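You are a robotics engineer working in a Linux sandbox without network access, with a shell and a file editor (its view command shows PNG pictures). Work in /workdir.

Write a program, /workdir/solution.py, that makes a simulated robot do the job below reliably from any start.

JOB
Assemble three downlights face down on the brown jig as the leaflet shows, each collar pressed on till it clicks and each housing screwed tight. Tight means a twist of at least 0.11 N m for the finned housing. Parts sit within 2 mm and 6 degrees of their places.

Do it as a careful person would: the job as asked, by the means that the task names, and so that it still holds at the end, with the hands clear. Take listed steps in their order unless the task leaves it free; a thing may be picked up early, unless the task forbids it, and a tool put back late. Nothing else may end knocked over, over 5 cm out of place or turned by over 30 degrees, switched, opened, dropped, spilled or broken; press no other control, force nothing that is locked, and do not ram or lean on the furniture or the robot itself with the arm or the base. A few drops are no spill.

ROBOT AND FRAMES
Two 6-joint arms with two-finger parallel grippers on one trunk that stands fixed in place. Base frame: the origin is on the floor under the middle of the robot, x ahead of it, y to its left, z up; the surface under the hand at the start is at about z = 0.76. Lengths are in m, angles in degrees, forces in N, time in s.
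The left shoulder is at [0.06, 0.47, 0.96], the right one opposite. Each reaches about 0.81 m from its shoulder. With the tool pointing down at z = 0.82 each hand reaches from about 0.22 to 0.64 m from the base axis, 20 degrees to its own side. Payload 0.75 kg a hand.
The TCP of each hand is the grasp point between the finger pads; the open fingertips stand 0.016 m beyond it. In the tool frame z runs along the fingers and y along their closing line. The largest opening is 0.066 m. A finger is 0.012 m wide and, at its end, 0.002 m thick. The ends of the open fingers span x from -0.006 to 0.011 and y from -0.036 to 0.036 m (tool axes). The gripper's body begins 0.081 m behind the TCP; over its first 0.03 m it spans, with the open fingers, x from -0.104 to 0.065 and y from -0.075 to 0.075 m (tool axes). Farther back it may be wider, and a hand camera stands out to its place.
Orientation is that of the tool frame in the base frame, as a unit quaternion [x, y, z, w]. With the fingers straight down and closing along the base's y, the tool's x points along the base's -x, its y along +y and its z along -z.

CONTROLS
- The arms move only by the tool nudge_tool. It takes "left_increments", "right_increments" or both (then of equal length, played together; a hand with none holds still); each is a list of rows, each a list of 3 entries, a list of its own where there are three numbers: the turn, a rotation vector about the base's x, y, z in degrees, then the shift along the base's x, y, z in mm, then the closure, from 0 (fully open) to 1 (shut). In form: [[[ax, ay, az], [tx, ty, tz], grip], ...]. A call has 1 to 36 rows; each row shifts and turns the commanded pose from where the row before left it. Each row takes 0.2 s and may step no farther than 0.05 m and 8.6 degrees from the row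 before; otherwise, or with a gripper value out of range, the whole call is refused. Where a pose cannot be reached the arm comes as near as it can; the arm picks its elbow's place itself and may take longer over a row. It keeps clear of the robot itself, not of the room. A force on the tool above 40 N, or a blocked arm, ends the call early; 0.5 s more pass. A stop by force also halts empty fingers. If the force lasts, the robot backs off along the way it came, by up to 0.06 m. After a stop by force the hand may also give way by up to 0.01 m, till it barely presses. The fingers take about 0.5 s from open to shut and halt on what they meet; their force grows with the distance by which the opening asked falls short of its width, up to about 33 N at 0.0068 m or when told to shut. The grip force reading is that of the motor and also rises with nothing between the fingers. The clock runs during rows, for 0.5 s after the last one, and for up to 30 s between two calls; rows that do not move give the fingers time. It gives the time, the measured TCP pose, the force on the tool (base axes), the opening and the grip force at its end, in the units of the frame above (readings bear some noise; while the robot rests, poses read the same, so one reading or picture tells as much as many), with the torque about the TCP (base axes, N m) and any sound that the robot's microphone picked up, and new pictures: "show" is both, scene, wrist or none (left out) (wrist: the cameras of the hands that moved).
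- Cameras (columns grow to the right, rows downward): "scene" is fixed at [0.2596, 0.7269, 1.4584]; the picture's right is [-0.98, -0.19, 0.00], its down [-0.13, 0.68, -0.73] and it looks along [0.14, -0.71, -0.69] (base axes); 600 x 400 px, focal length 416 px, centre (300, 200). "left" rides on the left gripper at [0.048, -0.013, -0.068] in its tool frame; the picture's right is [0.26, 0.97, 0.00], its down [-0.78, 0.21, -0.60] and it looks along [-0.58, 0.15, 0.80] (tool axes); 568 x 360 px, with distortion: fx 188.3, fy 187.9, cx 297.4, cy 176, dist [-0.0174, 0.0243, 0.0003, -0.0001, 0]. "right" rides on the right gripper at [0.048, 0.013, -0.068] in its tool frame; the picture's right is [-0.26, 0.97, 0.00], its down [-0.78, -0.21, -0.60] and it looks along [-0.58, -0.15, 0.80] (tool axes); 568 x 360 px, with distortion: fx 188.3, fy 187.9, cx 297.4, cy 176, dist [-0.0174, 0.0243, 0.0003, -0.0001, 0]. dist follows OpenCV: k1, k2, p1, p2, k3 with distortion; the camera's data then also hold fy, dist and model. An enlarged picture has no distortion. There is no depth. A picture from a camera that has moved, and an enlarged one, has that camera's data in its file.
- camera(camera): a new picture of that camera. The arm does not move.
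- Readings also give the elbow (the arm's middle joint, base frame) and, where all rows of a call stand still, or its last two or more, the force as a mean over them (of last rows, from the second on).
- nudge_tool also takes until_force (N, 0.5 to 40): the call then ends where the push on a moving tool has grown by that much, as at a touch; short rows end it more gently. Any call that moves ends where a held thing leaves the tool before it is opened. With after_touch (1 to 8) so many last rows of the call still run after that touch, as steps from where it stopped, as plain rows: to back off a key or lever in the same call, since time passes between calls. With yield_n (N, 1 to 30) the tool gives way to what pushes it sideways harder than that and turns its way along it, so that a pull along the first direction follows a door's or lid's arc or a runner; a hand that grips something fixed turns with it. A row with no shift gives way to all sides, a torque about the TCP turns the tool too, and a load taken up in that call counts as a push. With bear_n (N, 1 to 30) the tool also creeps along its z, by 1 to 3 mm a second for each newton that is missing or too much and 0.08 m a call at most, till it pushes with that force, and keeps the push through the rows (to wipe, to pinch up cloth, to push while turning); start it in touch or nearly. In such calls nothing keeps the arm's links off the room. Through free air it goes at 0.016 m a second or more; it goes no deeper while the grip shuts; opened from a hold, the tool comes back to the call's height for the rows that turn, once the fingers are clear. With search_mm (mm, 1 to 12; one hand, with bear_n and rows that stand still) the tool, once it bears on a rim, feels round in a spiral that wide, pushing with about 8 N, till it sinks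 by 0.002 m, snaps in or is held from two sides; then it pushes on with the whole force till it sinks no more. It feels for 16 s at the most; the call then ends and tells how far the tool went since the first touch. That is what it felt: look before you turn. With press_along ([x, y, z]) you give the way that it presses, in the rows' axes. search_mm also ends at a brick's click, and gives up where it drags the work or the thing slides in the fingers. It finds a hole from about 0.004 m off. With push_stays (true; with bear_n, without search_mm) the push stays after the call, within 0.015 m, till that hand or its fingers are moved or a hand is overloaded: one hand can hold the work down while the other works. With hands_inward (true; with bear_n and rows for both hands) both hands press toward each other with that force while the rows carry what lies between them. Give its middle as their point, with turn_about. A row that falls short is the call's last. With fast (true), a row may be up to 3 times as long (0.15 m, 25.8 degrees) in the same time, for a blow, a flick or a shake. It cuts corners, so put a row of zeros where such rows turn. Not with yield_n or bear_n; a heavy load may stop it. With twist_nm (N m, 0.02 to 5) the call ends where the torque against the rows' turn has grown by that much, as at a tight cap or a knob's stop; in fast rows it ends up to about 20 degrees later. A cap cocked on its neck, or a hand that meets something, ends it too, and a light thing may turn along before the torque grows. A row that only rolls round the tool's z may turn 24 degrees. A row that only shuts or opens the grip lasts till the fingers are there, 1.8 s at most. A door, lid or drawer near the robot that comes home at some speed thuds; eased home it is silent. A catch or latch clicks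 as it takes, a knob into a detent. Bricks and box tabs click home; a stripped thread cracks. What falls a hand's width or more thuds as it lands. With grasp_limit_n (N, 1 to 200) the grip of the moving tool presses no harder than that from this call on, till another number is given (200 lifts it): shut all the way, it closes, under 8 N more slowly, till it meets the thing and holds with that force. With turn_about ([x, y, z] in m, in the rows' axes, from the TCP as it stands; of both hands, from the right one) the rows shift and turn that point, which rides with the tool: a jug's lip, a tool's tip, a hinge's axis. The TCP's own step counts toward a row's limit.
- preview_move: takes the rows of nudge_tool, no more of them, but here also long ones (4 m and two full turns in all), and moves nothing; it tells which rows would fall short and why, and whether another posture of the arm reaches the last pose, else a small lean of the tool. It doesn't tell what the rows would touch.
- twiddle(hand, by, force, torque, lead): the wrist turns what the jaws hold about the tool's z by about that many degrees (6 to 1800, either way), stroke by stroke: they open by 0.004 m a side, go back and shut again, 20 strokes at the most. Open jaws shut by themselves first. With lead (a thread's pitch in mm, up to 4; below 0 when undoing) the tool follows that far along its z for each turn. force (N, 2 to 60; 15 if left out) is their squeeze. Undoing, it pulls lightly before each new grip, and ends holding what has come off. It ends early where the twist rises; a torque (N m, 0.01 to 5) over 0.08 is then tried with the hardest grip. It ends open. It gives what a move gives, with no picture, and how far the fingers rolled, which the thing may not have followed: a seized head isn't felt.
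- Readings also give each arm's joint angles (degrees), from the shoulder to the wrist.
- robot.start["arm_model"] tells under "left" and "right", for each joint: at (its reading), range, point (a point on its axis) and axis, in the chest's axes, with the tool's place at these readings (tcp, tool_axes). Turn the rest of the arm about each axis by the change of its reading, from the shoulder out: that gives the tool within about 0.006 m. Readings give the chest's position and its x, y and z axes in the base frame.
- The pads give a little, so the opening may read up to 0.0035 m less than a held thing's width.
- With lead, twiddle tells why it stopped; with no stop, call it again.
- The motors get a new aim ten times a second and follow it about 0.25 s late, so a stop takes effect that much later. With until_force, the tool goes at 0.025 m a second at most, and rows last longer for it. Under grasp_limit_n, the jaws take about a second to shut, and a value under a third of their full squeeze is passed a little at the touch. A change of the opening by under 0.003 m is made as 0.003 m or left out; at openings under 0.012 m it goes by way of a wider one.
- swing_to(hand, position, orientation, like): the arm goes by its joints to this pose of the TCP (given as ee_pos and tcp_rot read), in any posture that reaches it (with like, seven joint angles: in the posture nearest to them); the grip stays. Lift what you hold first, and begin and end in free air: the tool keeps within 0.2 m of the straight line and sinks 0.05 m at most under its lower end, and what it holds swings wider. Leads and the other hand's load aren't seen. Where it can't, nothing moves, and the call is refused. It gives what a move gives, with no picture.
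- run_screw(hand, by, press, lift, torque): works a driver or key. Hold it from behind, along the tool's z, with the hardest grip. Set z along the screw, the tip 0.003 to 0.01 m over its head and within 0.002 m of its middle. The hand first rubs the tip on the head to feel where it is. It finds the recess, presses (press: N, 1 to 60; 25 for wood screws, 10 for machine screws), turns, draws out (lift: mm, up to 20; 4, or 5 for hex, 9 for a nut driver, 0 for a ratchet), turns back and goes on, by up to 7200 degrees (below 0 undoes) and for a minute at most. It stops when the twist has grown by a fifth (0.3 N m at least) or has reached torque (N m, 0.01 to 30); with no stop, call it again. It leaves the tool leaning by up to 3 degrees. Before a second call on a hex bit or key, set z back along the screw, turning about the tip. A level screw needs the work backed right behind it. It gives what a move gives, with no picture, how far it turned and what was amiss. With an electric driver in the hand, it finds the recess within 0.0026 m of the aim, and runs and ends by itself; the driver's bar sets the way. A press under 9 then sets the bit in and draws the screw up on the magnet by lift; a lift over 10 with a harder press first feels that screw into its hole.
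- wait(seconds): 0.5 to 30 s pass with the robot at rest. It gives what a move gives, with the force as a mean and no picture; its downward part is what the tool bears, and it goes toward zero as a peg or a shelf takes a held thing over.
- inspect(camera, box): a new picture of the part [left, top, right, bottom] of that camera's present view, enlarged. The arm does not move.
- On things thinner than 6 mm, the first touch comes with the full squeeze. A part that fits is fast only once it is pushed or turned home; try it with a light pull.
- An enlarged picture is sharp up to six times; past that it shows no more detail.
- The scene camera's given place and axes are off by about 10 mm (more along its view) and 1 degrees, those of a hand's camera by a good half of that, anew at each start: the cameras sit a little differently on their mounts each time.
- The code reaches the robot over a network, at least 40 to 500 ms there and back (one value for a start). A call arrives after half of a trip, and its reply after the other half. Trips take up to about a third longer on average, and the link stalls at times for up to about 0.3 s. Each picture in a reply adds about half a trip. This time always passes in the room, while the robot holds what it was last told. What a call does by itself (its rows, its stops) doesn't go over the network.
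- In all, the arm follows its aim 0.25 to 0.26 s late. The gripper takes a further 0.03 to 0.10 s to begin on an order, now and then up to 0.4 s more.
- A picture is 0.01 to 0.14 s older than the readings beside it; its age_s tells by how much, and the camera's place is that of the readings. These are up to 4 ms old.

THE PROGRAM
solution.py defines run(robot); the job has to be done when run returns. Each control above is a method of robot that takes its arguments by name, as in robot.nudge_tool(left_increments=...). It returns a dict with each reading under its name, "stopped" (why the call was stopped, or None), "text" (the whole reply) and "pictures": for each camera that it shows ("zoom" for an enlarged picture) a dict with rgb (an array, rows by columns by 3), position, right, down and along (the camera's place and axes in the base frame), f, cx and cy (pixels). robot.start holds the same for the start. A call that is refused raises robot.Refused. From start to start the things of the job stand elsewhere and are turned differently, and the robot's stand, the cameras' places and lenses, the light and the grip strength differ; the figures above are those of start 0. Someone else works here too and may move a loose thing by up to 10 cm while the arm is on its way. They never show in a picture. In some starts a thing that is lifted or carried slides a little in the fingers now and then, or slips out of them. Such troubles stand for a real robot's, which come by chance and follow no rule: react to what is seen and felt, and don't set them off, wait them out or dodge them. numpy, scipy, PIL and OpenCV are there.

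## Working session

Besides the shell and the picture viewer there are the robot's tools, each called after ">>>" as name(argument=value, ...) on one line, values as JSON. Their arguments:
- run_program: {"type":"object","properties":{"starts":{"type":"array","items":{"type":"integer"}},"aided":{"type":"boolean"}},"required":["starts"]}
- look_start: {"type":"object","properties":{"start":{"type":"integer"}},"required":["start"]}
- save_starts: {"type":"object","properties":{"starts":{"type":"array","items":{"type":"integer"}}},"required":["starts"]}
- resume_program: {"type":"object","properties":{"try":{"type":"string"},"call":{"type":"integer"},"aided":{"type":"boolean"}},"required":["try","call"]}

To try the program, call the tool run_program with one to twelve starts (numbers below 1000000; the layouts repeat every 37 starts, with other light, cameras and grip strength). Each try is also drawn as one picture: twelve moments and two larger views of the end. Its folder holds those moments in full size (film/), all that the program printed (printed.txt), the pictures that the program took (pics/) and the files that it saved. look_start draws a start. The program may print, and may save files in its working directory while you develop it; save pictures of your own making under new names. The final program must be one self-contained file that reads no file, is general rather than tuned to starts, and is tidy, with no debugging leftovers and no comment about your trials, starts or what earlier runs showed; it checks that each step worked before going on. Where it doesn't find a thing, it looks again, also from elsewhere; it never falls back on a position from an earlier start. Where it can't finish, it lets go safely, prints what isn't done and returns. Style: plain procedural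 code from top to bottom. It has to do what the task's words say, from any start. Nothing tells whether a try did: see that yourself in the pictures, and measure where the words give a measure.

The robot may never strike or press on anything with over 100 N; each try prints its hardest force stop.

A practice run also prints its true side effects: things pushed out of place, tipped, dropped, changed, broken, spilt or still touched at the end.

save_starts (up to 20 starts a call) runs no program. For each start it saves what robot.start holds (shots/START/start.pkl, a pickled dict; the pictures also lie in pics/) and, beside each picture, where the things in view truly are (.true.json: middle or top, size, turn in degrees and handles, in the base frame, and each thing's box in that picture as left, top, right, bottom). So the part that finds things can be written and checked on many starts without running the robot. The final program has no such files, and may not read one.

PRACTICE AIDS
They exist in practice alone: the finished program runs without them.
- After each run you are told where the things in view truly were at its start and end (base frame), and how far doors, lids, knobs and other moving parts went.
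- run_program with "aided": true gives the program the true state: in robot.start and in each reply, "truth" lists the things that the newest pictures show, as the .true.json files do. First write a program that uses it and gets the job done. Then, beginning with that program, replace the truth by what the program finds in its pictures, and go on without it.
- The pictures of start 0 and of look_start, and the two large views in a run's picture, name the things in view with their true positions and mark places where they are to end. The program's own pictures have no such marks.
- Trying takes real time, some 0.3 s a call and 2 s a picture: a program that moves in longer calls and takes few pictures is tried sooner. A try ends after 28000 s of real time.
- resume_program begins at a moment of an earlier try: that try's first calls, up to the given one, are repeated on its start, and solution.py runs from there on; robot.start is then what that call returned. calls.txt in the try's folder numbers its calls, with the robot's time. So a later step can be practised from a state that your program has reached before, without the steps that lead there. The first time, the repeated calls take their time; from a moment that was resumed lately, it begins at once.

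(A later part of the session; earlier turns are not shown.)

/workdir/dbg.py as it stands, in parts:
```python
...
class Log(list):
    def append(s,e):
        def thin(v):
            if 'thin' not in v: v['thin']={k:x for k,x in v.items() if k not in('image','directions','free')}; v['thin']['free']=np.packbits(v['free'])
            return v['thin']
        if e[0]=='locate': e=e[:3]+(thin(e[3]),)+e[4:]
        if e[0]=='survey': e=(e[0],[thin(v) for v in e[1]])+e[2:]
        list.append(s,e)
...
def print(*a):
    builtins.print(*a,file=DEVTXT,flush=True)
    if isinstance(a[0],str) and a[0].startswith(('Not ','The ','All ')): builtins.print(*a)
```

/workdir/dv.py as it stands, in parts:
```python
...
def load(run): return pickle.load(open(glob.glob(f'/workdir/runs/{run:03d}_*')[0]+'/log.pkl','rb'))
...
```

View /workdir/v/ends.png

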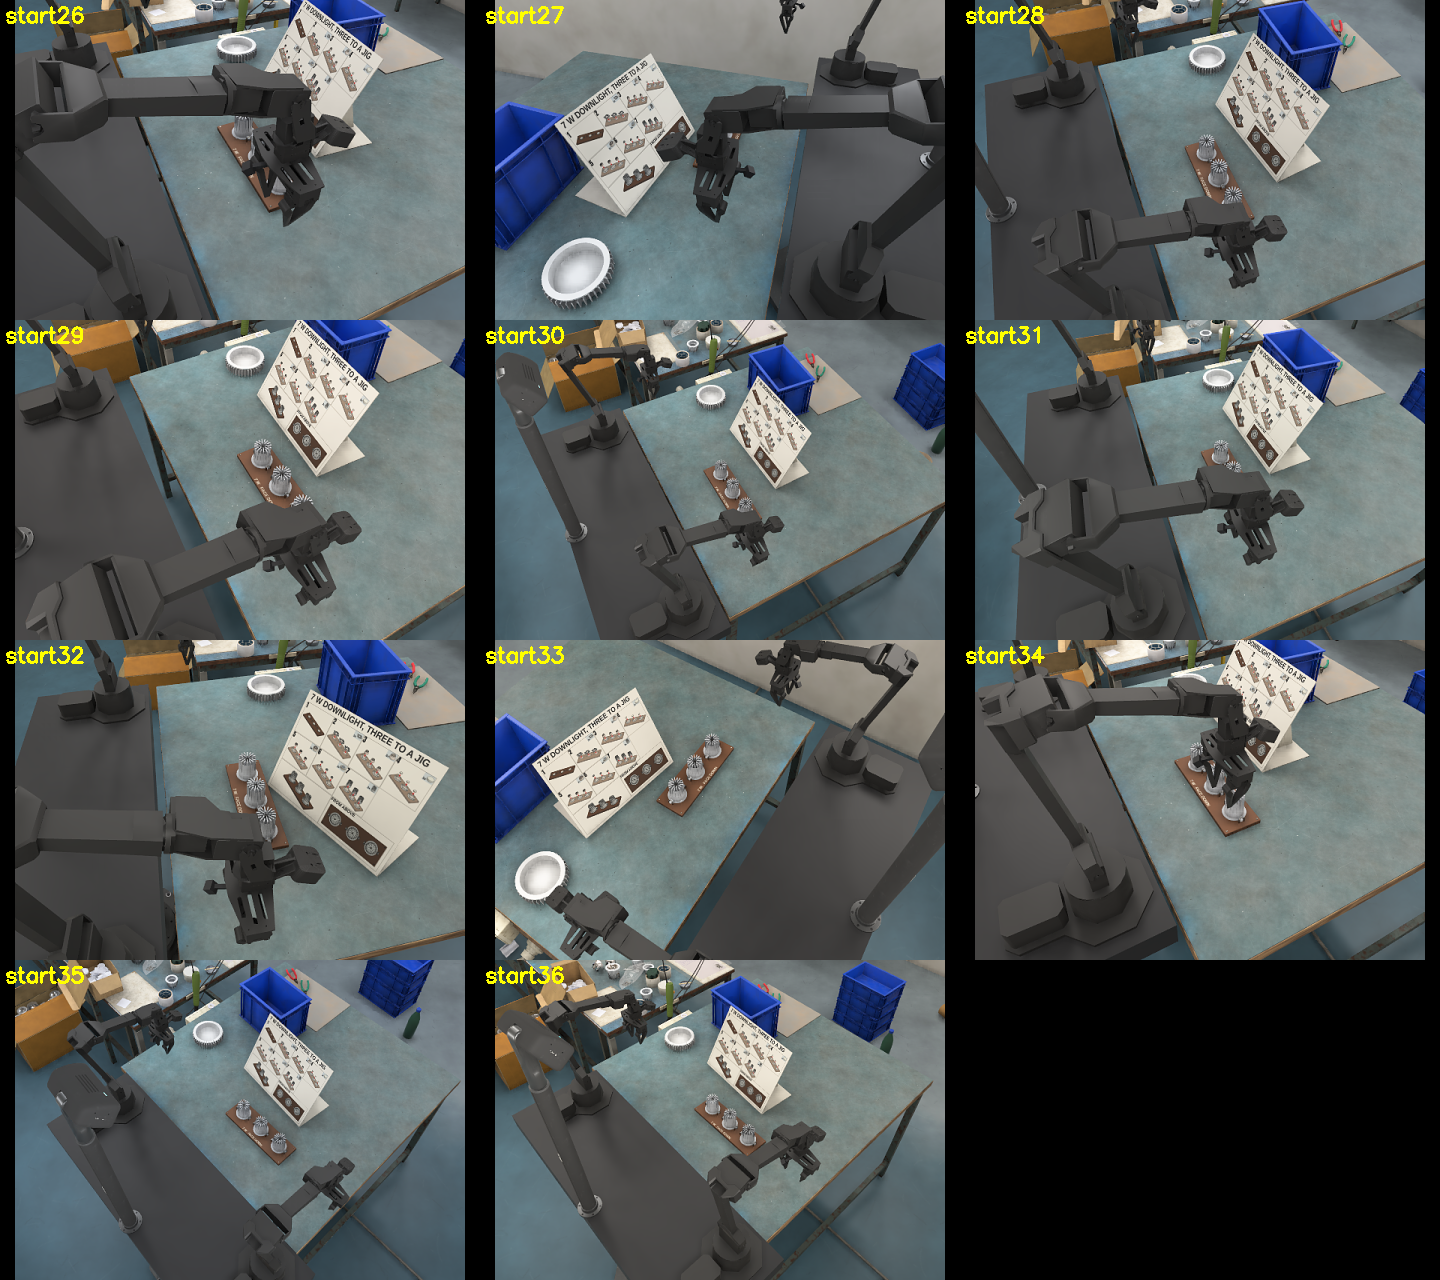

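>>> run_program(starts=[1003,1004,1005,1006,1007,1008])

```text
start 1003: the program ran to its end; ended at 1178 s after 644 calls; force stops 0; side effects: none; picture: runs/049_start1003/film.png
truly, at the start (base frame, m): trim ring middle [0.334, 0.187, 0.766], turned -79.0 degrees; small bowl middle [0.274, 0.279, 0.773], turned -99.0 degrees; led module middle [0.582, -0.058, 0.765], turned -96.0 degrees; trim ring middle [0.354, -0.053, 0.766], turned 70.0 degrees; small bowl middle [0.45, 0.215, 0.773], turned 48.0 degrees; spot lens middle [0.559, -0.248, 0.765], turned -158.0 degrees; led module middle [0.322, -0.402, 0.765], turned 86.0 degrees; trim ring middle [0.515, 0.119, 0.766], turned -92.0 degrees; small bowl middle [0.619, 0.331, 0.773], turned 116.0 degrees; spot lens middle [0.51, -0.365, 0.765], turned -138.0 degrees; led module middle [0.257, -0.073, 0.765], turned 112.0 degrees; small collar middle [0.259, -0.298, 0.771], turned 151.0 degrees; finned housing middle [0.349, -0.244, 0.791], turned 128.0 degrees; small collar middle [0.489, -0.442, 0.771], turned 167.0 degrees; finned housing middle [0.606, -0.442, 0.791], turned 43.0 degrees; small collar middle [0.629, -0.225, 0.771], turned -132.0 degrees
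truly, at the end (base frame, m): trim ring middle [0.47, -0.241, 0.778], turned -89.0 degrees; small bowl middle [0.47, -0.125, 0.788], turned -141.0 degrees; trim ring middle [0.47, -0.126, 0.778], turned 91.0 degrees; small bowl middle [0.47, -0.24, 0.788], turned -13.0 degrees; spot lens middle [0.47, -0.241, 0.804], turned -148.0 degrees; trim ring middle [0.47, -0.011, 0.778], turned -89.0 degrees; small bowl middle [0.47, -0.01, 0.788], turned 79.0 degrees; spot lens middle [0.47, -0.126, 0.804], turned -111.0 degrees; led module middle [0.47, -0.126, 0.817], turned 89.0 degrees; finned housing middle [0.47, -0.241, 0.806], turned -59.0 degrees; finned housing middle [0.47, -0.011, 0.806], turned -87.0 degrees; finned housing middle [0.47, -0.126, 0.806], turned 125.0 degrees; wide downlight housing middle [0.659, 0.472, 0.777], turned -90.0 degrees
All three downlights are assembled.

start 1004: the program ran to its end; ended at 1290 s after 722 calls; force stops 0; side effects: none; picture: runs/049_start1004/film.png
truly, at the start (base frame, m): trim ring middle [0.351, 0.099, 0.766], turned -58.0 degrees; small bowl middle [0.351, 0.314, 0.773], turned -14.0 degrees; spot lens middle [0.381, -0.066, 0.765], turned -168.0 degrees; led module middle [0.411, -0.209, 0.765], turned -65.0 degrees; trim ring middle [0.474, 0.196, 0.766], turned -90.0 degrees; small bowl middle [0.432, 0.381, 0.773], turned 126.0 degrees; led module middle [0.316, -0.353, 0.765], turned -43.0 degrees; trim ring middle [0.586, 0.134, 0.766], turned 109.0 degrees; small bowl middle [0.331, 0.208, 0.773], turned 10.0 degrees; led module middle [0.546, -0.45, 0.765], turned -27.0 degrees; small collar middle [0.42, -0.007, 0.771], turned -86.0 degrees; finned housing middle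 [0.326, -0.442, 0.791], turned 114.0 degrees; small collar middle [0.65, -0.338, 0.771], turned -45.0 degrees; finned housing middle [0.426, -0.427, 0.791], turned 43.0 degrees; small collar middle [0.58, -0.333, 0.771], turned 147.0 degrees; finned housing middle [0.63, -0.444, 0.791], turned -110.0 degrees
truly, at the end (base frame, m): trim ring middle [0.52, -0.189, 0.778], turned -90.0 degrees; small bowl middle [0.52, -0.19, 0.788], turned -77.0 degrees; spot lens middle [0.52, -0.19, 0.804], turned 169.0 degrees; led module middle [0.52, -0.075, 0.817], turned -67.0 degrees; trim ring middle [0.52, 0.04, 0.778], turned -89.0 degrees; small bowl middle [0.52, 0.04, 0.788], turned 145.0 degrees; trim ring middle [0.519, -0.075, 0.778], turned 90.0 degrees; small bowl middle [0.52, -0.075, 0.788], turned -26.0 degrees; led module middle [0.52, -0.189, 0.817], turned 0.0 degrees; small collar middle [0.52, -0.075, 0.805], turned -102.0 degrees; finned housing middle [0.52, -0.189, 0.806], turned -46.0 degrees; small collar middle [0.52, 0.04, 0.805], turned 25.0 degrees; finned housing middle [0.52, 0.04, 0.806], turned -66.0 degrees; small collar middle [0.52, -0.19, 0.805], turned 164.0 degrees; finned housing middle [0.519, -0.075, 0.806], turned 110.0 degrees; wide downlight housing middle [0.709, 0.522, 0.777], turned -90.0 degrees
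All three downlights are assembled.

start 1005: the program ran to its end; ended at 1568 s after 725 calls; force stops 0; side effects: none; picture: runs/049_start1005/film.png
truly, at the start (base frame, m): trim ring middle [0.362, 0.223, 0.766], turned -92.0 degrees; small bowl middle [0.434, 0.025, 0.773], turned 127.0 degrees; spot lens middle [0.379, -0.041, 0.765], turned 85.0 degrees; led module middle [0.393, -0.226, 0.765], turned 174.0 degrees; trim ring middle [0.45, 0.188, 0.766], turned -92.0 degrees; small bowl middle [0.471, 0.327, 0.773], turned 135.0 degrees; led module middle [0.33, -0.504, 0.765], turned 152.0 degrees; trim ring middle [0.569, 0.138, 0.766], turned -177.0 degrees; small bowl middle [0.618, 0.37, 0.773], turned -75.0 degrees; led module middle [0.388, -0.467, 0.765], turned -62.0 degrees; small collar middle [0.529, -0.456, 0.771], turned -77.0 degrees; finned housing middle [0.354, -0.348, 0.791], turned -73.0 degrees; small collar middle [0.395, -0.167, 0.771], turned -123.0 degrees; finned housing middle [0.493, -0.373, 0.791], turned -97.0 degrees; small collar middle [0.68, -0.362, 0.771], turned 121.0 degrees; finned housing middle [0.669, -0.165, 0.791], turned 4.0 degrees
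truly, at the end (base frame, m): trim ring middle [0.52, -0.189, 0.778], turned -89.0 degrees; small bowl middle [0.52, -0.075, 0.788], turned 113.0 degrees; led module middle [0.52, -0.074, 0.817], turned -139.0 degrees; trim ring middle [0.52, 0.041, 0.778], turned -89.0 degrees; trim ring middle [0.52, -0.075, 0.778], turned 90.0 degrees; small bowl middle [0.52, 0.04, 0.788], turned -106.0 degrees; small collar middle [0.52, -0.075, 0.805], turned -62.0 degrees; finned housing middle [0.52, 0.041, 0.806], turned 167.0 degrees; small collar middle [0.52, -0.19, 0.805], turned -132.0 degrees; finned housing middle [0.52, -0.075, 0.806], turned 114.0 degrees; finned housing middle [0.52, -0.189, 0.806], turned 155.0 degrees
All three downlights are assembled.

start 1006: the program ran to its end; ended at 1475 s after 703 calls; force stops 0; side effects: dl housing1 on the floor; picture: runs/049_start1006/film.png
truly, at the start (base frame, m): trim ring middle [0.342, -0.021, 0.766], turned 5.0 degrees; small bowl middle [0.394, 0.167, 0.773], turned -147.0 degrees; led module middle [0.665, -0.147, 0.765], turned 160.0 degrees; trim ring middle [0.437, 0.272, 0.766], turned 123.0 degrees; small bowl middle [0.522, 0.375, 0.773], turned 40.0 degrees; led module middle [0.409, 0.066, 0.765], turned 129.0 degrees; trim ring middle [0.569, 0.208, 0.766], turned -68.0 degrees; small bowl middle [0.422, 0.436, 0.773], turned -61.0 degrees; spot lens middle [0.375, -0.196, 0.765], turned -61.0 degrees; led module middle [0.436, -0.047, 0.765], turned -85.0 degrees; small collar middle [0.397, -0.256, 0.771], turned 127.0 degrees; finned housing middle [0.333, -0.483, 0.791], turned -130.0 degrees; small collar middle [0.508, -0.456, 0.771], turned -97.0 degrees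; finned housing middle [0.522, -0.364, 0.791], turned 11.0 degrees; small collar middle [0.618, -0.286, 0.771], turned 98.0 degrees; finned housing middle [0.719, -0.218, 0.791], turned 91.0 degrees
truly, at the end (base frame, m): trim ring middle [0.52, -0.19, 0.778], turned 90.0 degrees; small bowl middle [0.52, -0.19, 0.788], turned 160.0 degrees; led module middle [0.519, 0.04, 0.817], turned 177.0 degrees; trim ring middle [0.52, -0.075, 0.778], turned 91.0 degrees; small bowl middle [0.52, 0.04, 0.788], turned 5.0 degrees; led module middle [0.521, -0.074, 0.817], turned 107.0 degrees; trim ring middle [0.521, 0.04, 0.778], turned -90.0 degrees; small bowl middle [0.52, -0.075, 0.788], turned -142.0 degrees; spot lens middle [0.52, -0.19, 0.804], turned -71.0 degrees; led module middle [0.521, -0.189, 0.817], turned -65.0 degrees; small collar middle [0.52, -0.19, 0.805], turned 128.0 degrees; small collar middle [0.52, 0.04, 0.805], turned -20.0 degrees; finned housing middle [0.52, -0.075, 0.806], turned -138.0 degrees; finned housing middle [0.719, -0.218, 0.791], turned 91.0 degrees; wide downlight housing middle [0.709, 0.522, 0.777], turned -90.0 degrees
The bowl is missing and is looked for.
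The housing has slipped out of the fingers.
The housing is missing and is looked for.
Not done: 2 of 3 of the kind "housing" not fitted.

start 1007: the program ran to its end; ended at 1171 s after 668 calls; force stops 0; side effects: none; picture: runs/049_start1007/film.png
truly, at the start (base frame, m): trim ring middle [0.303, 0.252, 0.766], turned 151.0 degrees; small bowl middle [0.58, 0.166, 0.773], turned -121.0 degrees; spot lens middle [0.35, -0.158, 0.765], turned -90.0 degrees; led module middle [0.244, -0.317, 0.765], turned -109.0 degrees; trim ring middle [0.418, -0.009, 0.766], turned 21.0 degrees; small bowl middle [0.263, 0.139, 0.773], turned -94.0 degrees; led module middle [0.37, -0.274, 0.765], turned 12.0 degrees; trim ring middle [0.456, 0.305, 0.766], turned -156.0 degrees; small bowl middle [0.575, -0.041, 0.773], turned 16.0 degrees; spot lens middle [0.253, -0.087, 0.765], turned -138.0 degrees; led module middle [0.276, -0.658, 0.765], turned 138.0 degrees; small collar middle [0.305, -0.246, 0.771], turned -27.0 degrees; finned housing middle [0.388, -0.637, 0.791], turned -55.0 degrees; small collar middle [0.452, -0.45, 0.771], turned -65.0 degrees; finned housing middle [0.342, -0.457, 0.791], turned 131.0 degrees; small collar middle [0.599, -0.282, 0.771], turned -104.0 degrees
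truly, at the end (base frame, m): trim ring middle [0.47, -0.111, 0.778], turned 91.0 degrees; small bowl middle [0.47, -0.11, 0.788], turned 170.0 degrees; spot lens middle [0.47, -0.225, 0.804], turned -112.0 degrees; trim ring middle [0.47, -0.34, 0.778], turned -91.0 degrees; small bowl middle [0.47, -0.225, 0.788], turned -147.0 degrees; led module middle [0.47, -0.225, 0.817], turned 9.0 degrees; trim ring middle [0.47, -0.226, 0.778], turned 91.0 degrees; finned housing middle [0.47, -0.226, 0.806], turned -174.0 degrees; finned housing middle [0.47, -0.111, 0.806], turned -9.0 degrees; finned housing middle [0.47, -0.34, 0.806], turned 2.0 degrees; wide downlight housing middle [0.659, 0.372, 0.777], turned -90.0 degrees
The ring is missing and is looked for.
All three downlights are assembled.

start 1008: the program ran to its end; ended at 1444 s after 683 calls; force stops 0; side effects: none; picture: runs/049_start1008/film.png
truly, at the start (base frame, m): trim ring middle [0.283, 0.273, 0.766], turned 57.0 degrees; small bowl middle [0.313, 0.113, 0.773], turned -114.0 degrees; spot lens middle [0.297, 0.029, 0.765], turned 144.0 degrees; led module middle [0.544, -0.345, 0.765], turned 71.0 degrees; trim ring middle [0.4, 0.229, 0.766], turned -109.0 degrees; small bowl middle [0.506, 0.426, 0.773], turned 87.0 degrees; led module middle [0.254, -0.214, 0.765], turned 174.0 degrees; trim ring middle [0.513, 0.256, 0.766], turned -84.0 degrees; small bowl middle [0.358, 0.455, 0.773], turned 18.0 degrees; spot lens middle [0.319, -0.278, 0.765], turned -2.0 degrees; led module middle [0.337, -0.038, 0.765], turned 55.0 degrees; small collar middle [0.405, -0.251, 0.771], turned -84.0 degrees; finned housing middle [0.338, -0.152, 0.791], turned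 51.0 degrees; small collar middle [0.567, -0.145, 0.771], turned -9.0 degrees; finned housing middle [0.593, -0.228, 0.791], turned -35.0 degrees; small collar middle [0.504, -0.263, 0.771], turned -15.0 degrees
truly, at the end (base frame, m): trim ring middle [0.47, -0.025, 0.778], turned 91.0 degrees; small bowl middle [0.47, -0.14, 0.788], turned -145.0 degrees; spot lens middle [0.47, -0.14, 0.804], turned 113.0 degrees; trim ring middle [0.47, -0.14, 0.778], turned -89.0 degrees; trim ring middle [0.47, 0.09, 0.778], turned -90.0 degrees; small bowl middle [0.47, 0.09, 0.788], turned -25.0 degrees; spot lens middle [0.47, -0.025, 0.804], turned -43.0 degrees; led module middle [0.47, -0.14, 0.817], turned 34.0 degrees; small collar middle [0.47, -0.025, 0.805], turned -85.0 degrees; finned housing middle [0.47, -0.025, 0.806], turned -128.0 degrees; finned housing middle [0.47, -0.14, 0.806], turned 167.0 degrees; small collar middle [0.47, -0.14, 0.805], turned -12.0 degrees; finned housing middle [0.47, 0.09, 0.806], turned 148.0 degrees; wide downlight housing middle [0.659, 0.572, 0.777], turned -90.0 degrees
All three downlights are assembled.
```

View /workdir/runs/049_start1006/film.png

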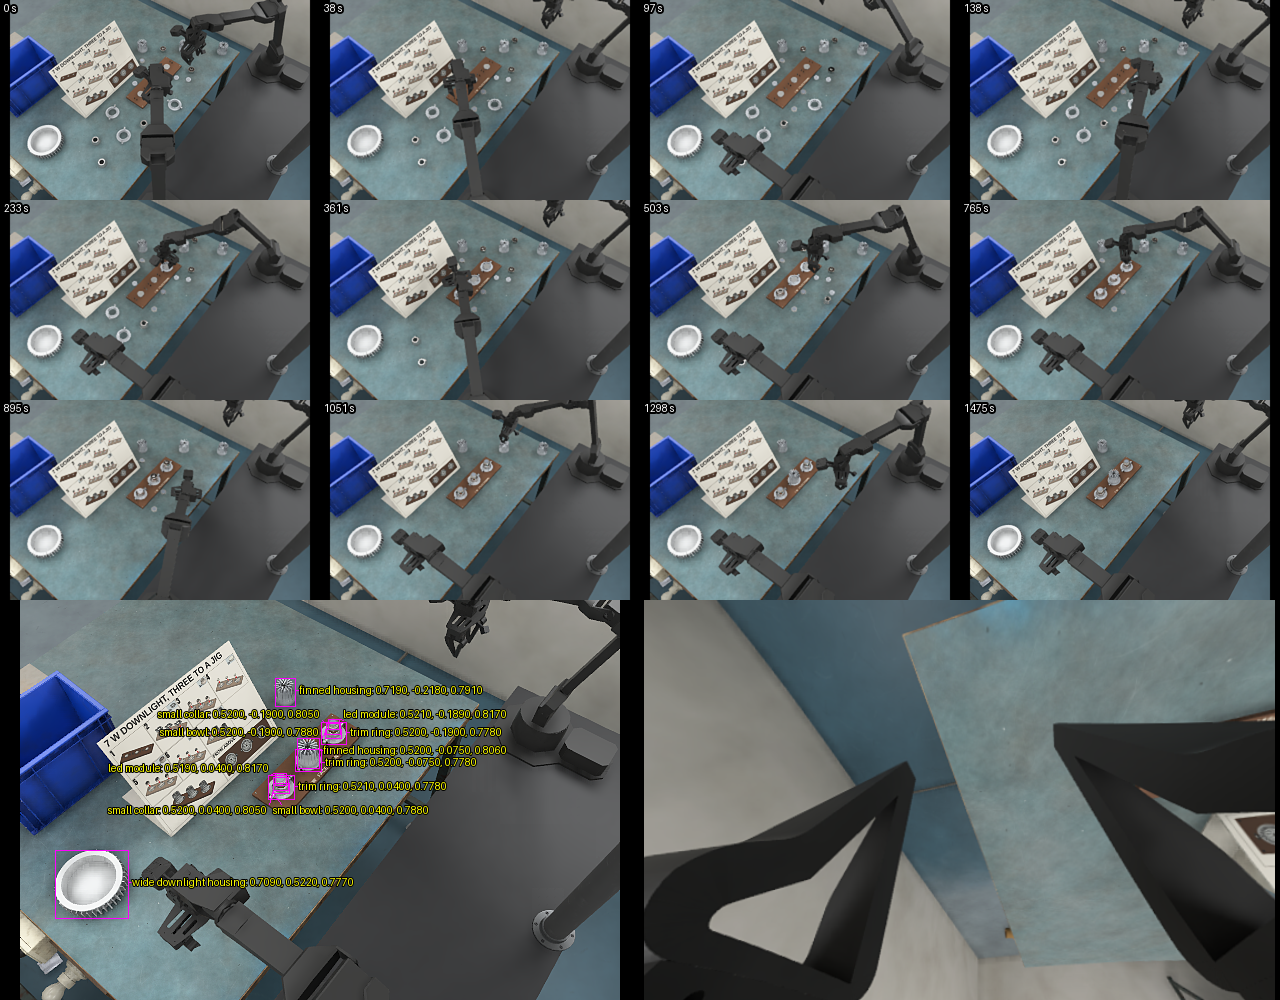

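```bash
cd /workdir; awk '$1>=545 && $1<=600 {printf "%s:%s:%s ", $1,$2,substr($4,1,2)}' runs/049_start1006/calls.txt; echo; python3 - <<'E'
import glob,json
for f in sorted(glob.glob('runs/049_start1006/pics/*.json')):
    n=int(f.split('/')[-1][:3])
    if 500<=n<=600:
        d=json.load(open(f)); print(n,[round(x,3) for x in d['position']],end='; ')
E
```

```text
545:1174.7:nu 546:1176.0:sw 547:1177.3:nu 548:1182.0:nu 549:1183.4:nu 550:1191.1:nu 551:1192.4:sw 552:1193.8:nu 553:1198.5:nu 554:1199.9:nu 555:1205.4:nu 556:1206.5:sw 557:1207.7:sw 558:1209.1:nu 559:1212.4:nu 560:1213.7:nu 561:1215.2:nu 562:1216.3:sw 563:1217.5:sw 564:1219.0:nu 565:1220.3:nu 566:1222.5:nu 567:1223.0:in 568:1230.5:nu 569:1232.3:nu 570:1232.8:in 571:1235.6:nu 572:1236.1:in 573:1239.3:nu 574:1240.7:nu 575:1246.0:nu 576:1247.9:nu 577:1248.4:in 578:1251.9:nu 579:1253.2:sw 580:1254.5:nu 581:1256.7:nu 582:1261.8:nu 583:1266.4:nu 584:1267.1:in 585:1270.0:nu 586:1270.5:in 587:1273.5:nu 588:1274.9:nu 589:1277.7:nu 590:1278.9:sw 591:1280.1:nu 592:1282.7:nu 593:1283.1:in 594:1285.7:nu 595:1286.1:in 596:1289.0:nu 597:1289.5:in 598:1293.3:nu 599:1294.4:nu 600:1298.2:nu 
505 [0.474, -0.2, 0.921]; 507 [0.474, -0.199, 0.912]; 509 [0.476, -0.199, 0.899]; 513 [0.476, -0.199, 0.918]; 516 [0.362, 0.014, 0.86]; 518 [0.363, 0.013, 0.841]; 525 [0.458, -0.109, 0.903]; 527 [0.458, -0.108, 0.891]; 529 [0.458, -0.108, 0.879]; 533 [0.459, -0.108, 0.899]; 534 [0.459, -0.108, 0.899]; 537 [0.591, -0.173, 0.847]; 539 [0.59, -0.173, 0.831]; 543 [0.459, -0.01, 0.891]; 545 [0.459, -0.01, 0.88]; 547 [0.459, -0.01, 0.867]; 551 [0.459, -0.01, 0.887]; 554 [0.457, -0.361, 0.92]; 556 [0.458, -0.36, 0.901]; 561 [0.463, -0.104, 0.941]; 563 [0.464, -0.103, 0.907]; 565 [0.465, -0.103, 0.893]; 569 [0.463, -0.104, 0.926]; 571 [0.518, -0.144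, 0.92]; 
```

```bash
cd /workdir; python3 - <<'E'
import glob,json,cv2,numpy as np
F=sorted(glob.glob('runs/049_start1006/pics/*.json'))
ins=[l.split() for l in open('runs/049_start1006/calls.txt') if 'inspect' in l]
F=[f for f in F if 'zoom' in f]; print(len(F),len(ins))
ims=[]
for f,c in zip(F,ins):
    if 570<=int(c[0])<=610:
        d=json.load(open(f)); print(c[0],c[1],f[-13:],np.round(d['position'],3))
        im=cv2.resize(cv2.imread(f[:-4]+'png'),(426,270))[::-1,::-1].copy(); cv2.putText(im,c[0]+' '+c[1],(5,20),0,0.6,(0,255,255),2); ims.append(im)
ims=ims[:9]
cv2.imwrite('v/a.png',np.vstack([np.hstack(ims[i:i+3]) for i in range(0,9,3)]))
E
```

```text
229 229
570 1232.8 627_zoom.json [ 0.288 -0.468  0.93 ]
572 1236.1 629_zoom.json [ 0.287 -0.468  0.911]
577 1248.4 634_zoom.json [ 0.276 -0.044  0.9  ]
584 1267.1 641_zoom.json [0.264 0.038 0.908]
586 1270.5 643_zoom.json [0.263 0.039 0.888]
593 1283.1 650_zoom.json [0.286 0.007 1.029]
595 1286.1 652_zoom.json [0.378 0.081 1.03 ]
597 1289.5 654_zoom.json [0.207 0.088 1.032]
601 1298.6 659_zoom.json [ 0.206 -0.096  1.032]
603 1301.9 661_zoom.json [ 0.379 -0.09   1.031]
605 1307.5 663_zoom.json [ 0.586 -0.485  1.028]
607 1310.3 665_zoom.json [ 0.483 -0.476  1.033]
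609 1313.5 667_zoom.json [ 0.352 -0.474  1.034]
```

View /workdir/v/a.png

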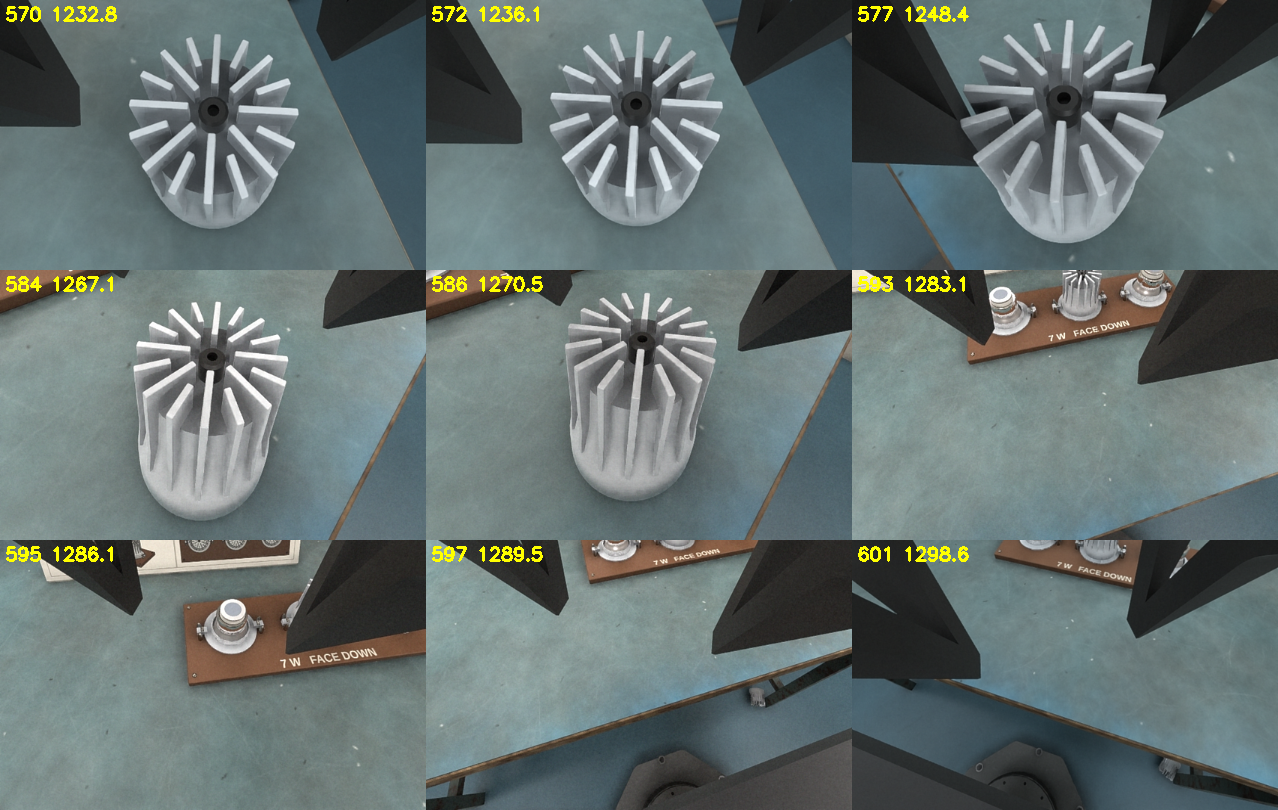

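```bash
cd /workdir; cat > solution.py <<'E'
import numpy as np
def show(r):
    T=r.get('truth') or []
    T=T['things'] if isinstance(T,dict) else T
    print(r.get('clock'),[(t['centre'],t['tilt']) for t in T if t['name'].startswith('finned')])
def run(robot):
    s=robot.start
    print(s['text'][:900]); show(s)
    for k in range(8):
        show(robot.camera(camera='scene'))
E
grep -h -A1 -B3 -E 'LOST|lost at' runs/03[0-9]_*/dev.txt runs/047_*/dev.txt | cut -c1-140 | grep -E 'LOST|lost at|STOP|width' | tail -12; grep -h -E '^found housing' runs/039_start37/dev.txt runs/039_start41/dev.txt runs/047_start31/dev.txt
```

```text
   width 0.0533 [-0.78 -0.35 -0.79 -0.26 -0.11  0.21]
   STOPPED stopped in row 6 (right hand): the held thing left the tool; the commanded pose is now the measured one
The part is LOST housing 0.0425 [ 0.43 -0.46  0.89] t=895.6 call=500 cpu=104
   width 0.0529 [-0.2   0.26 -0.7   0.09 -0.04 -0.08]
   STOPPED stopped in row 5 (left hand): the held thing left the tool; the commanded pose is now the measured one
The part is LOST housing 0.0425 [0.31 0.02 0.89] t=1119.1 call=572 cpu=119
   width 0.0532 [-0.68 -0.37 -0.44 -0.03  0.19 -0.11]
   STOPPED stopped in row 5 (right hand): the held thing left the tool; the commanded pose is now the measured one
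The part is LOST housing 0.0427 [ 0.29 -0.51  0.89] t=715.1 call=441 cpu=100
   width 0.0528 [ 0.   -0.12 -0.01 -0.09  0.08  0.12]
   STOPPED stopped in row 6 (right hand): the held thing left the tool; the commanded pose is now the measured one
   lost at 0.0426 [ 0.42 -0.41  0.89] t=758.2 call=454 cpu=86
found housing 0.72 [ 0.51 -0.36  0.76]
found housing 0.68 [ 0.4  -0.43  0.76]
found housing 0.65 [ 0.28 -0.42  0.76]
found housing 0.66 [0.32 0.03 0.76]
found housing 0.72 [ 0.61 -0.44  0.76]
found housing 0.63 [ 0.29 -0.51  0.76]
found housing 0.61 [ 0.35 -0.24  0.76]
found housing 0.78 [ 0.29 -0.51  0.76]
found housing 0.76 [ 0.42 -0.42  0.76]
found housing 0.63 [ 0.51 -0.5   0.76]
found housing 0.6 [ 0.28 -0.52  0.76]
found housing 0.83 [ 0.42 -0.42  0.76]
```

>>> resume_program(try="049_start1006", call=589, aided=true)

```text
start 1006: the program ran to its end; ended at 1283 s after 8 calls; force stops 0; side effects: dl housing1 on the floor; picture: runs/050_start1006/film.png
truly, at the start (base frame, m): trim ring middle [0.342, -0.021, 0.766], turned 5.0 degrees; small bowl middle [0.394, 0.167, 0.773], turned -147.0 degrees; led module middle [0.665, -0.147, 0.765], turned 160.0 degrees; trim ring middle [0.437, 0.272, 0.766], turned 123.0 degrees; small bowl middle [0.522, 0.375, 0.773], turned 40.0 degrees; led module middle [0.409, 0.066, 0.765], turned 129.0 degrees; trim ring middle [0.569, 0.208, 0.766], turned -68.0 degrees; small bowl middle [0.422, 0.436, 0.773], turned -61.0 degrees; spot lens middle [0.375, -0.196, 0.765], turned -61.0 degrees; led module middle [0.436, -0.047, 0.765], turned -85.0 degrees; small collar middle [0.397, -0.256, 0.771], turned 127.0 degrees; finned housing middle [0.333, -0.483, 0.791], turned -130.0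 degrees; small collar middle [0.508, -0.456, 0.771], turned -97.0 degrees; finned housing middle [0.522, -0.364, 0.791], turned 11.0 degrees; small collar middle [0.618, -0.286, 0.771], turned 98.0 degrees; finned housing middle [0.719, -0.218, 0.791], turned 91.0 degrees
truly, at the end (base frame, m): trim ring middle [0.52, -0.19, 0.778], turned 90.0 degrees; small bowl middle [0.52, -0.19, 0.788], turned 160.0 degrees; led module middle [0.519, 0.04, 0.817], turned 177.0 degrees; trim ring middle [0.52, -0.075, 0.778], turned 91.0 degrees; small bowl middle [0.52, 0.04, 0.788], turned 5.0 degrees; led module middle [0.521, -0.074, 0.817], turned 107.0 degrees; trim ring middle [0.521, 0.04, 0.778], turned -90.0 degrees; small bowl middle [0.52, -0.075, 0.788], turned -142.0 degrees; spot lens middle [0.52, -0.19, 0.804], turned -71.0 degrees; led module middle [0.521, -0.189, 0.817], turned -65.0 degrees; small collar middle [0.52, -0.19, 0.805], turned 128.0 degrees; small collar middle [0.52, 0.04, 0.805], turned -20.0 degrees; finned housing middle [0.52, -0.075, 0.806], turned -138.0 degrees; finned housing middle [0.719, -0.218, 0.791], turned 91.0 degrees; downlight leaflet middle [0.742, 0.104, 0.893], turned -92.0 degrees
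clock: 1277.7
left_ee_pos: [0.3376, -0.0051, 0.8922]
left_tcp_rot: [0.461, 0.87, -0.074, 0.159]
left_contact_force: [-2.0, 3.6, -1.6]
left_ft_torque: [-0.18, -0.05, 0.0]
left_width: 0.0424
left_gripper_force: 0.0
left_joint angles: [60.7, 30.2, 0.0, 81.2, -3.6, 48.6, 6.6]
left_elbow: [0.1589, 0.2932, 1.1891]
right_ee_pos: [0.3267, -0.4781, 0.9993]
right_tcp_rot: [0.012, 1.0, 0.001, 0.01]
right_contact_force: [0.6, -1.0, -0.5]
right_ft_torque: [0.06, -0.07, -0.02]
right_width: 0.0616
right_gripper_force: 0.1
right_joint angles: [-1.8, -16.8, 0.0, 119.4, 0.1, 76.3, -0.5]
right_elbow: [0.03, -0.4691, 1.2641]
left joints allow a turn about the tool's z of: [180.0, -170.0]
chest position: [0.0, -0.0002, 0.96]
chest axes: [[1.0, 0.0, 0.0], [0.0, 1.0, 0.0], [0.0, 0.0, 1.0]]
heard: thud
stopped in row 7 (left hand): the held thing left the tool; the commanded pose is now the measured one
1277.7 [([0.264, -0.033, 0.057], 119), ([0.52, -0.075, 0.806], 0), ([0.719, -0.218, 0.791], 0)]
None [([0.399, -0.093, 0.033], 103), ([0.52, -0.075, 0.806], 0), ([0.719, -0.218, 0.791], 0)]
None [([0.397, -0.215, 0.028], 92), ([0.52, -0.075, 0.806], 0), ([0.719, -0.218, 0.791], 0)]
None [([0.373, -0.318, 0.028], 92), ([0.52, -0.075, 0.806], 0), ([0.719, -0.218, 0.791], 0)]
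None [([0.342, -0.405, 0.028], 92), ([0.52, -0.075, 0.806], 0), ([0.719, -0.218, 0.791], 0)]
None [([0.311, -0.472, 0.028], 92), ([0.52, -0.075, 0.806], 0), ([0.719, -0.218, 0.791], 0)]
None [([0.309, -0.476, 0.028], 92), ([0.52, -0.075, 0.806], 0), ([0.719, -0.218, 0.791], 0)]
None [([0.309, -0.476, 0.028], 92), ([0.52, -0.075, 0.806], 0), ([0.719, -0.218, 0.791], 0)]
None [([0.309, -0.476, 0.028], 92), ([0.52, -0.075, 0.806], 0), ([0.719, -0.218, 0.791], 0)]
```

```bash
cd /workdir; ls runs/050_start1006/film; cat > solution.py <<'E'
import numpy as np
def show(r):
    T=r.get('truth') or []
    T=T['things'] if isinstance(T,dict) else T
    print(r.get('clock'),r.get('left_ee_pos'),r.get('left_width'),r.get('stopped'),[(t['centre'],t['tilt']) for t in T if t['name'].startswith('finned') and t['centre'][0]<0.48])
def run(robot):
    s=robot.start
    show(s); print(s['left_tcp_rot'])
    g=1-0.0427/0.066
    r=robot.nudge_tool(left_increments=[[[0,0,0],[0,0,z],g] for z in (10,22,22,14,6,0,0,0)],show='scene')
    show(r)
    show(robot.camera(camera='scene'))
E
```

```text
00_0s.png
01_51s.png
02_109s.png
03_156s.png
04_290s.png
05_450s.png
06_688s.png
07_895s.png
08_1106s.png
09_1278s.png
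10_1281s.png
11_1283s.png
```

>>> resume_program(try="049_start1006", call=588, aided=true)

```text
start 1006: the program ran to its end; ended at 1279 s after 2 calls; force stops 0; side effects: dl housing1 is still touched; picture: runs/051_start1006/film.png
truly, at the start (base frame, m): trim ring middle [0.342, -0.021, 0.766], turned 5.0 degrees; small bowl middle [0.394, 0.167, 0.773], turned -147.0 degrees; led module middle [0.665, -0.147, 0.765], turned 160.0 degrees; trim ring middle [0.437, 0.272, 0.766], turned 123.0 degrees; small bowl middle [0.522, 0.375, 0.773], turned 40.0 degrees; led module middle [0.409, 0.066, 0.765], turned 129.0 degrees; trim ring middle [0.569, 0.208, 0.766], turned -68.0 degrees; small bowl middle [0.422, 0.436, 0.773], turned -61.0 degrees; spot lens middle [0.375, -0.196, 0.765], turned -61.0 degrees; led module middle [0.436, -0.047, 0.765], turned -85.0 degrees; small collar middle [0.397, -0.256, 0.771], turned 127.0 degrees; finned housing middle [0.333, -0.483, 0.791], turned -130.0 degrees; small collar middle [0.508, -0.456, 0.771], turned -97.0 degrees; finned housing middle [0.522, -0.364, 0.791], turned 11.0 degrees; small collar middle [0.618, -0.286, 0.771], turned 98.0 degrees; finned housing middle [0.719, -0.218, 0.791], turned 91.0 degrees
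truly, at the end (base frame, m): trim ring middle [0.52, -0.19, 0.778], turned 90.0 degrees; small bowl middle [0.52, -0.19, 0.788], turned 160.0 degrees; led module middle [0.519, 0.04, 0.817], turned 177.0 degrees; trim ring middle [0.52, -0.075, 0.778], turned 91.0 degrees; small bowl middle [0.52, 0.04, 0.788], turned 5.0 degrees; led module middle [0.521, -0.074, 0.817], turned 107.0 degrees; trim ring middle [0.521, 0.04, 0.778], turned -90.0 degrees; small bowl middle [0.52, -0.075, 0.788], turned -142.0 degrees; spot lens middle [0.52, -0.19, 0.804], turned -71.0 degrees; led module middle [0.521, -0.189, 0.817], turned -65.0 degrees; small collar middle [0.52, -0.19, 0.805], turned 128.0 degrees; small collar middle [0.52, 0.04, 0.805], turned -20.0 degrees; finned housing middle [0.52, -0.075, 0.806], turned -138.0 degrees; finned housing middle [0.719, -0.218, 0.791], turned 91.0 degrees; downlight leaflet middle [0.742, 0.104, 0.893], turned -92.0 degrees
1274.9 [0.3099, -0.0129, 0.817] 0.0524 None [([0.311, -0.013, 0.791], 0)]
[0.486, 0.856, -0.083, 0.158]
1277.4 [0.3074, -0.0076, 0.8696] 0.0524 None [([0.307, -0.007, 0.844], 2)]
None None None None [([0.307, -0.007, 0.844], 2)]
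```

```bash
cd /workdir; sed -i 's/(10,22,22,14,6,0,0,0)/(12,28,28,17,6,0,0,0)/' solution.py; python3 - <<'E'
import json,cv2,numpy as np
d=json.load(open('/workdir/runs/049_start1006/pics/654_zoom.json'))
R=np.array([d['right'],d['down'],d['along']]).T; p=np.array(d['position'])
for u,v in ((0,245),(200,178),(425,115)):   # edge pixels in the 426x270 flipped montage
    x=(426-u)*568/426; y=(270-v)*357/270
    r=R@np.array([(x-d['cx'])/d['f'],(y-d['cy'])/d['f'],1]); print(p+r*(0.76-p[2])/r[2])
E
```

```text
[0.2516633 0.2983098 0.76     ]
[0.25843864 0.09744535 0.76      ]
[ 0.25470105 -0.19469664  0.76      ]
```

>>> resume_program(try="049_start1006", call=588, aided=true)

```text
start 1006: the program ran to its end; ended at 1279 s after 2 calls; force stops 0; side effects: dl housing1 is still touched; picture: runs/052_start1006/film.png
truly, at the start (base frame, m): trim ring middle [0.342, -0.021, 0.766], turned 5.0 degrees; small bowl middle [0.394, 0.167, 0.773], turned -147.0 degrees; led module middle [0.665, -0.147, 0.765], turned 160.0 degrees; trim ring middle [0.437, 0.272, 0.766], turned 123.0 degrees; small bowl middle [0.522, 0.375, 0.773], turned 40.0 degrees; led module middle [0.409, 0.066, 0.765], turned 129.0 degrees; trim ring middle [0.569, 0.208, 0.766], turned -68.0 degrees; small bowl middle [0.422, 0.436, 0.773], turned -61.0 degrees; spot lens middle [0.375, -0.196, 0.765], turned -61.0 degrees; led module middle [0.436, -0.047, 0.765], turned -85.0 degrees; small collar middle [0.397, -0.256, 0.771], turned 127.0 degrees; finned housing middle [0.333, -0.483, 0.791], turned -130.0 degrees; small collar middle [0.508, -0.456, 0.771], turned -97.0 degrees; finned housing middle [0.522, -0.364, 0.791], turned 11.0 degrees; small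 collar middle [0.618, -0.286, 0.771], turned 98.0 degrees; finned housing middle [0.719, -0.218, 0.791], turned 91.0 degrees
truly, at the end (base frame, m): trim ring middle [0.52, -0.19, 0.778], turned 90.0 degrees; small bowl middle [0.52, -0.19, 0.788], turned 160.0 degrees; led module middle [0.519, 0.04, 0.817], turned 177.0 degrees; trim ring middle [0.52, -0.075, 0.778], turned 91.0 degrees; small bowl middle [0.52, 0.04, 0.788], turned 5.0 degrees; trim ring middle [0.521, 0.04, 0.778], turned -90.0 degrees; led module middle [0.521, -0.189, 0.817], turned -65.0 degrees; small collar middle [0.52, -0.19, 0.805], turned 128.0 degrees; finned housing middle [0.307, -0.007, 0.86], turned -71.0 degrees; small collar middle [0.52, 0.04, 0.805], turned -20.0 degrees; finned housing middle [0.52, -0.075, 0.806], turned -138.0 degrees; finned housing middle [0.719, -0.218, 0.791], turned 91.0 degrees; downlight leaflet middle [0.742, 0.104, 0.893], turned -92.0 degrees
1274.9 [0.3099, -0.0129, 0.817] 0.0524 None [([0.311, -0.013, 0.791], 0)]
[0.486, 0.856, -0.083, 0.158]
1277.4 [0.3075, -0.0077, 0.886] 0.0524 None [([0.307, -0.007, 0.86], 2)]
None None None None [([0.307, -0.007, 0.86], 2)]
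```

```bash
cd /workdir; cp old/final_b.py solution.py; cat drop1.py
```

```text
def assemble(robot, world):
    arms = world['arms']
    for arm in arms.values():
        relax(robot, arm)
    for side in (1, -1):
        world['jig'] = calibrate(robot, take_arm(robot, world, side), world['jig'])
    views = look_over(robot, world, table_grid(world))
    world['leaflet'] = find_leaflet(world, views)
    find_parts(world, views)
    for rep in range(2):
      for n,part in enumerate(world['parts']):
        if part['pose'] is None: continue
        for _ in range(2):
            if part['pose'] is None: break
            costs={s:grip_costs(world,a,part['kind'],part['pose'][:3,3]) for s,a in arms.items()}
            side=min(costs,key=lambda s:costs[s].min())
            if costs[side].min()>HARD: break
            h,l=best_grip(costs[side]); arm=arms[side]
            carry={'arm':arm,'heading':h,'end heading':h,'lean':l,'cost':0,'place':None}
            p0=part['pose']
            if not take(robot,world,part,carry): continue
            H=(0.03,0.05,0.07)[(n+rep)%3]
            move(robot,arm,within_reach(arm,shifted(tool_pose(arm),H*UP)),pace=0.03)
            arm['load']=None
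            set_fingers(robot,arm,arm['width']+0.005)
            set_fingers(robot,arm,OPEN)
            go_high(robot,arm,viewpoint(arm,p0[:3,3],0))
            v=look(robot,arm,SURVEY_BOX)
            T=LAST['truth']; T=T['things'] if isinstance(T,dict) else T
            b=np.mean([a['base'] for a in arms.values()],0)
            name={'led':'module'}.get(part['kind'],part['kind'])
            T=[t for t in T if name in t['name']]
            if T:
                t=min(T,key=lambda t:np.linalg.norm((t['centre']+b-p0[:3,3])[:2]))
                print('DROP',part['kind'],H,round(l/DEG),'tilt',t['tilt'],'moved',round(np.linalg.norm((t['centre']+b-p0[:3,3])[:2])/MM))
                if t['tilt']<5: part['pose']=frame(np.r_[(t['centre']+b)[:2],TABLE],p0[:3,:3])
            break
def report(world): pass
```

```bash
cd /workdir; grep -l 'pickle.load' runs/*/solution.py | head -5; head -20 exp.py | cut -c1-160; grep -h -m1 '^housing' runs/047_start66/dev.txt runs/047_start68/dev.txt runs/044_start76/dev.txt runs/047_start58/dev.txt
```

```text
def run(robot):
  try:
    a=new_arm(robot.start,'right'); anchor(robot,a)
    pose=pointing(np.array([0.5,-0.47,0.92]),0,0)
    move(robot,a,pose)
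    P=frame([0.5,-0.47,0.95],leaning(0,0))
    robot.swing_to(hand='right',position=P[:3,3].tolist(),orientation=[0,1,0,0])
    Z=[[0,0,0],[0,0,0],0]
    for k in range(50):
        d=3+0.04*k
        r=robot.nudge_tool(right_increments=[[[0,0,round(d*f,3)],[0,0,0],0] for f in (0.5,0.3,0.2)]+[Z]); note(a,r); LOG.append(('rz',d,a['q'],r['right_ee_pos']
        r=robot.nudge_tool(right_increments=[[[0,0,-round(d*f,3)],[0,0,0],0] for f in (0.5,0.3,0.2)]+[Z]); note(a,r); LOG.append(('rz0',d,a['q'],r['right_ee_pos
    for k in range(40):
        d=6+0.1*k
        r=robot.nudge_tool(right_increments=[[[0,0,0],[0,round(d*f,3),0],0] for f in (0.5,0.3,0.2)]+[Z]); note(a,r); LOG.append(('y',d,a['q'],r['right_ee_pos'],
        r=robot.nudge_tool(right_increments=[[[0,0,0],[0,-round(d*f,3),0],0] for f in (0.5,0.3,0.2)]+[Z]); note(a,r); LOG.append(('y0',d,a['q'],r['right_ee_pos'
  finally:
    save()
housing [ 0.57 -0.38  0.76] right 0.6 [10. 40.  8.] None t=770.5 call=467 cpu=83
housing [ 0.42 -0.41  0.76] right 0.0 [10. 40.  0.] None t=815.4 call=450 cpu=84
housing [ 0.51 -0.36  0.76] right 1.9 [10. 50.  8.] None t=959.0 call=472 cpu=115
housing [ 0.66 -0.37  0.76] right 2.1 [10. 40. 15.] None t=965.9 call=480 cpu=89
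```

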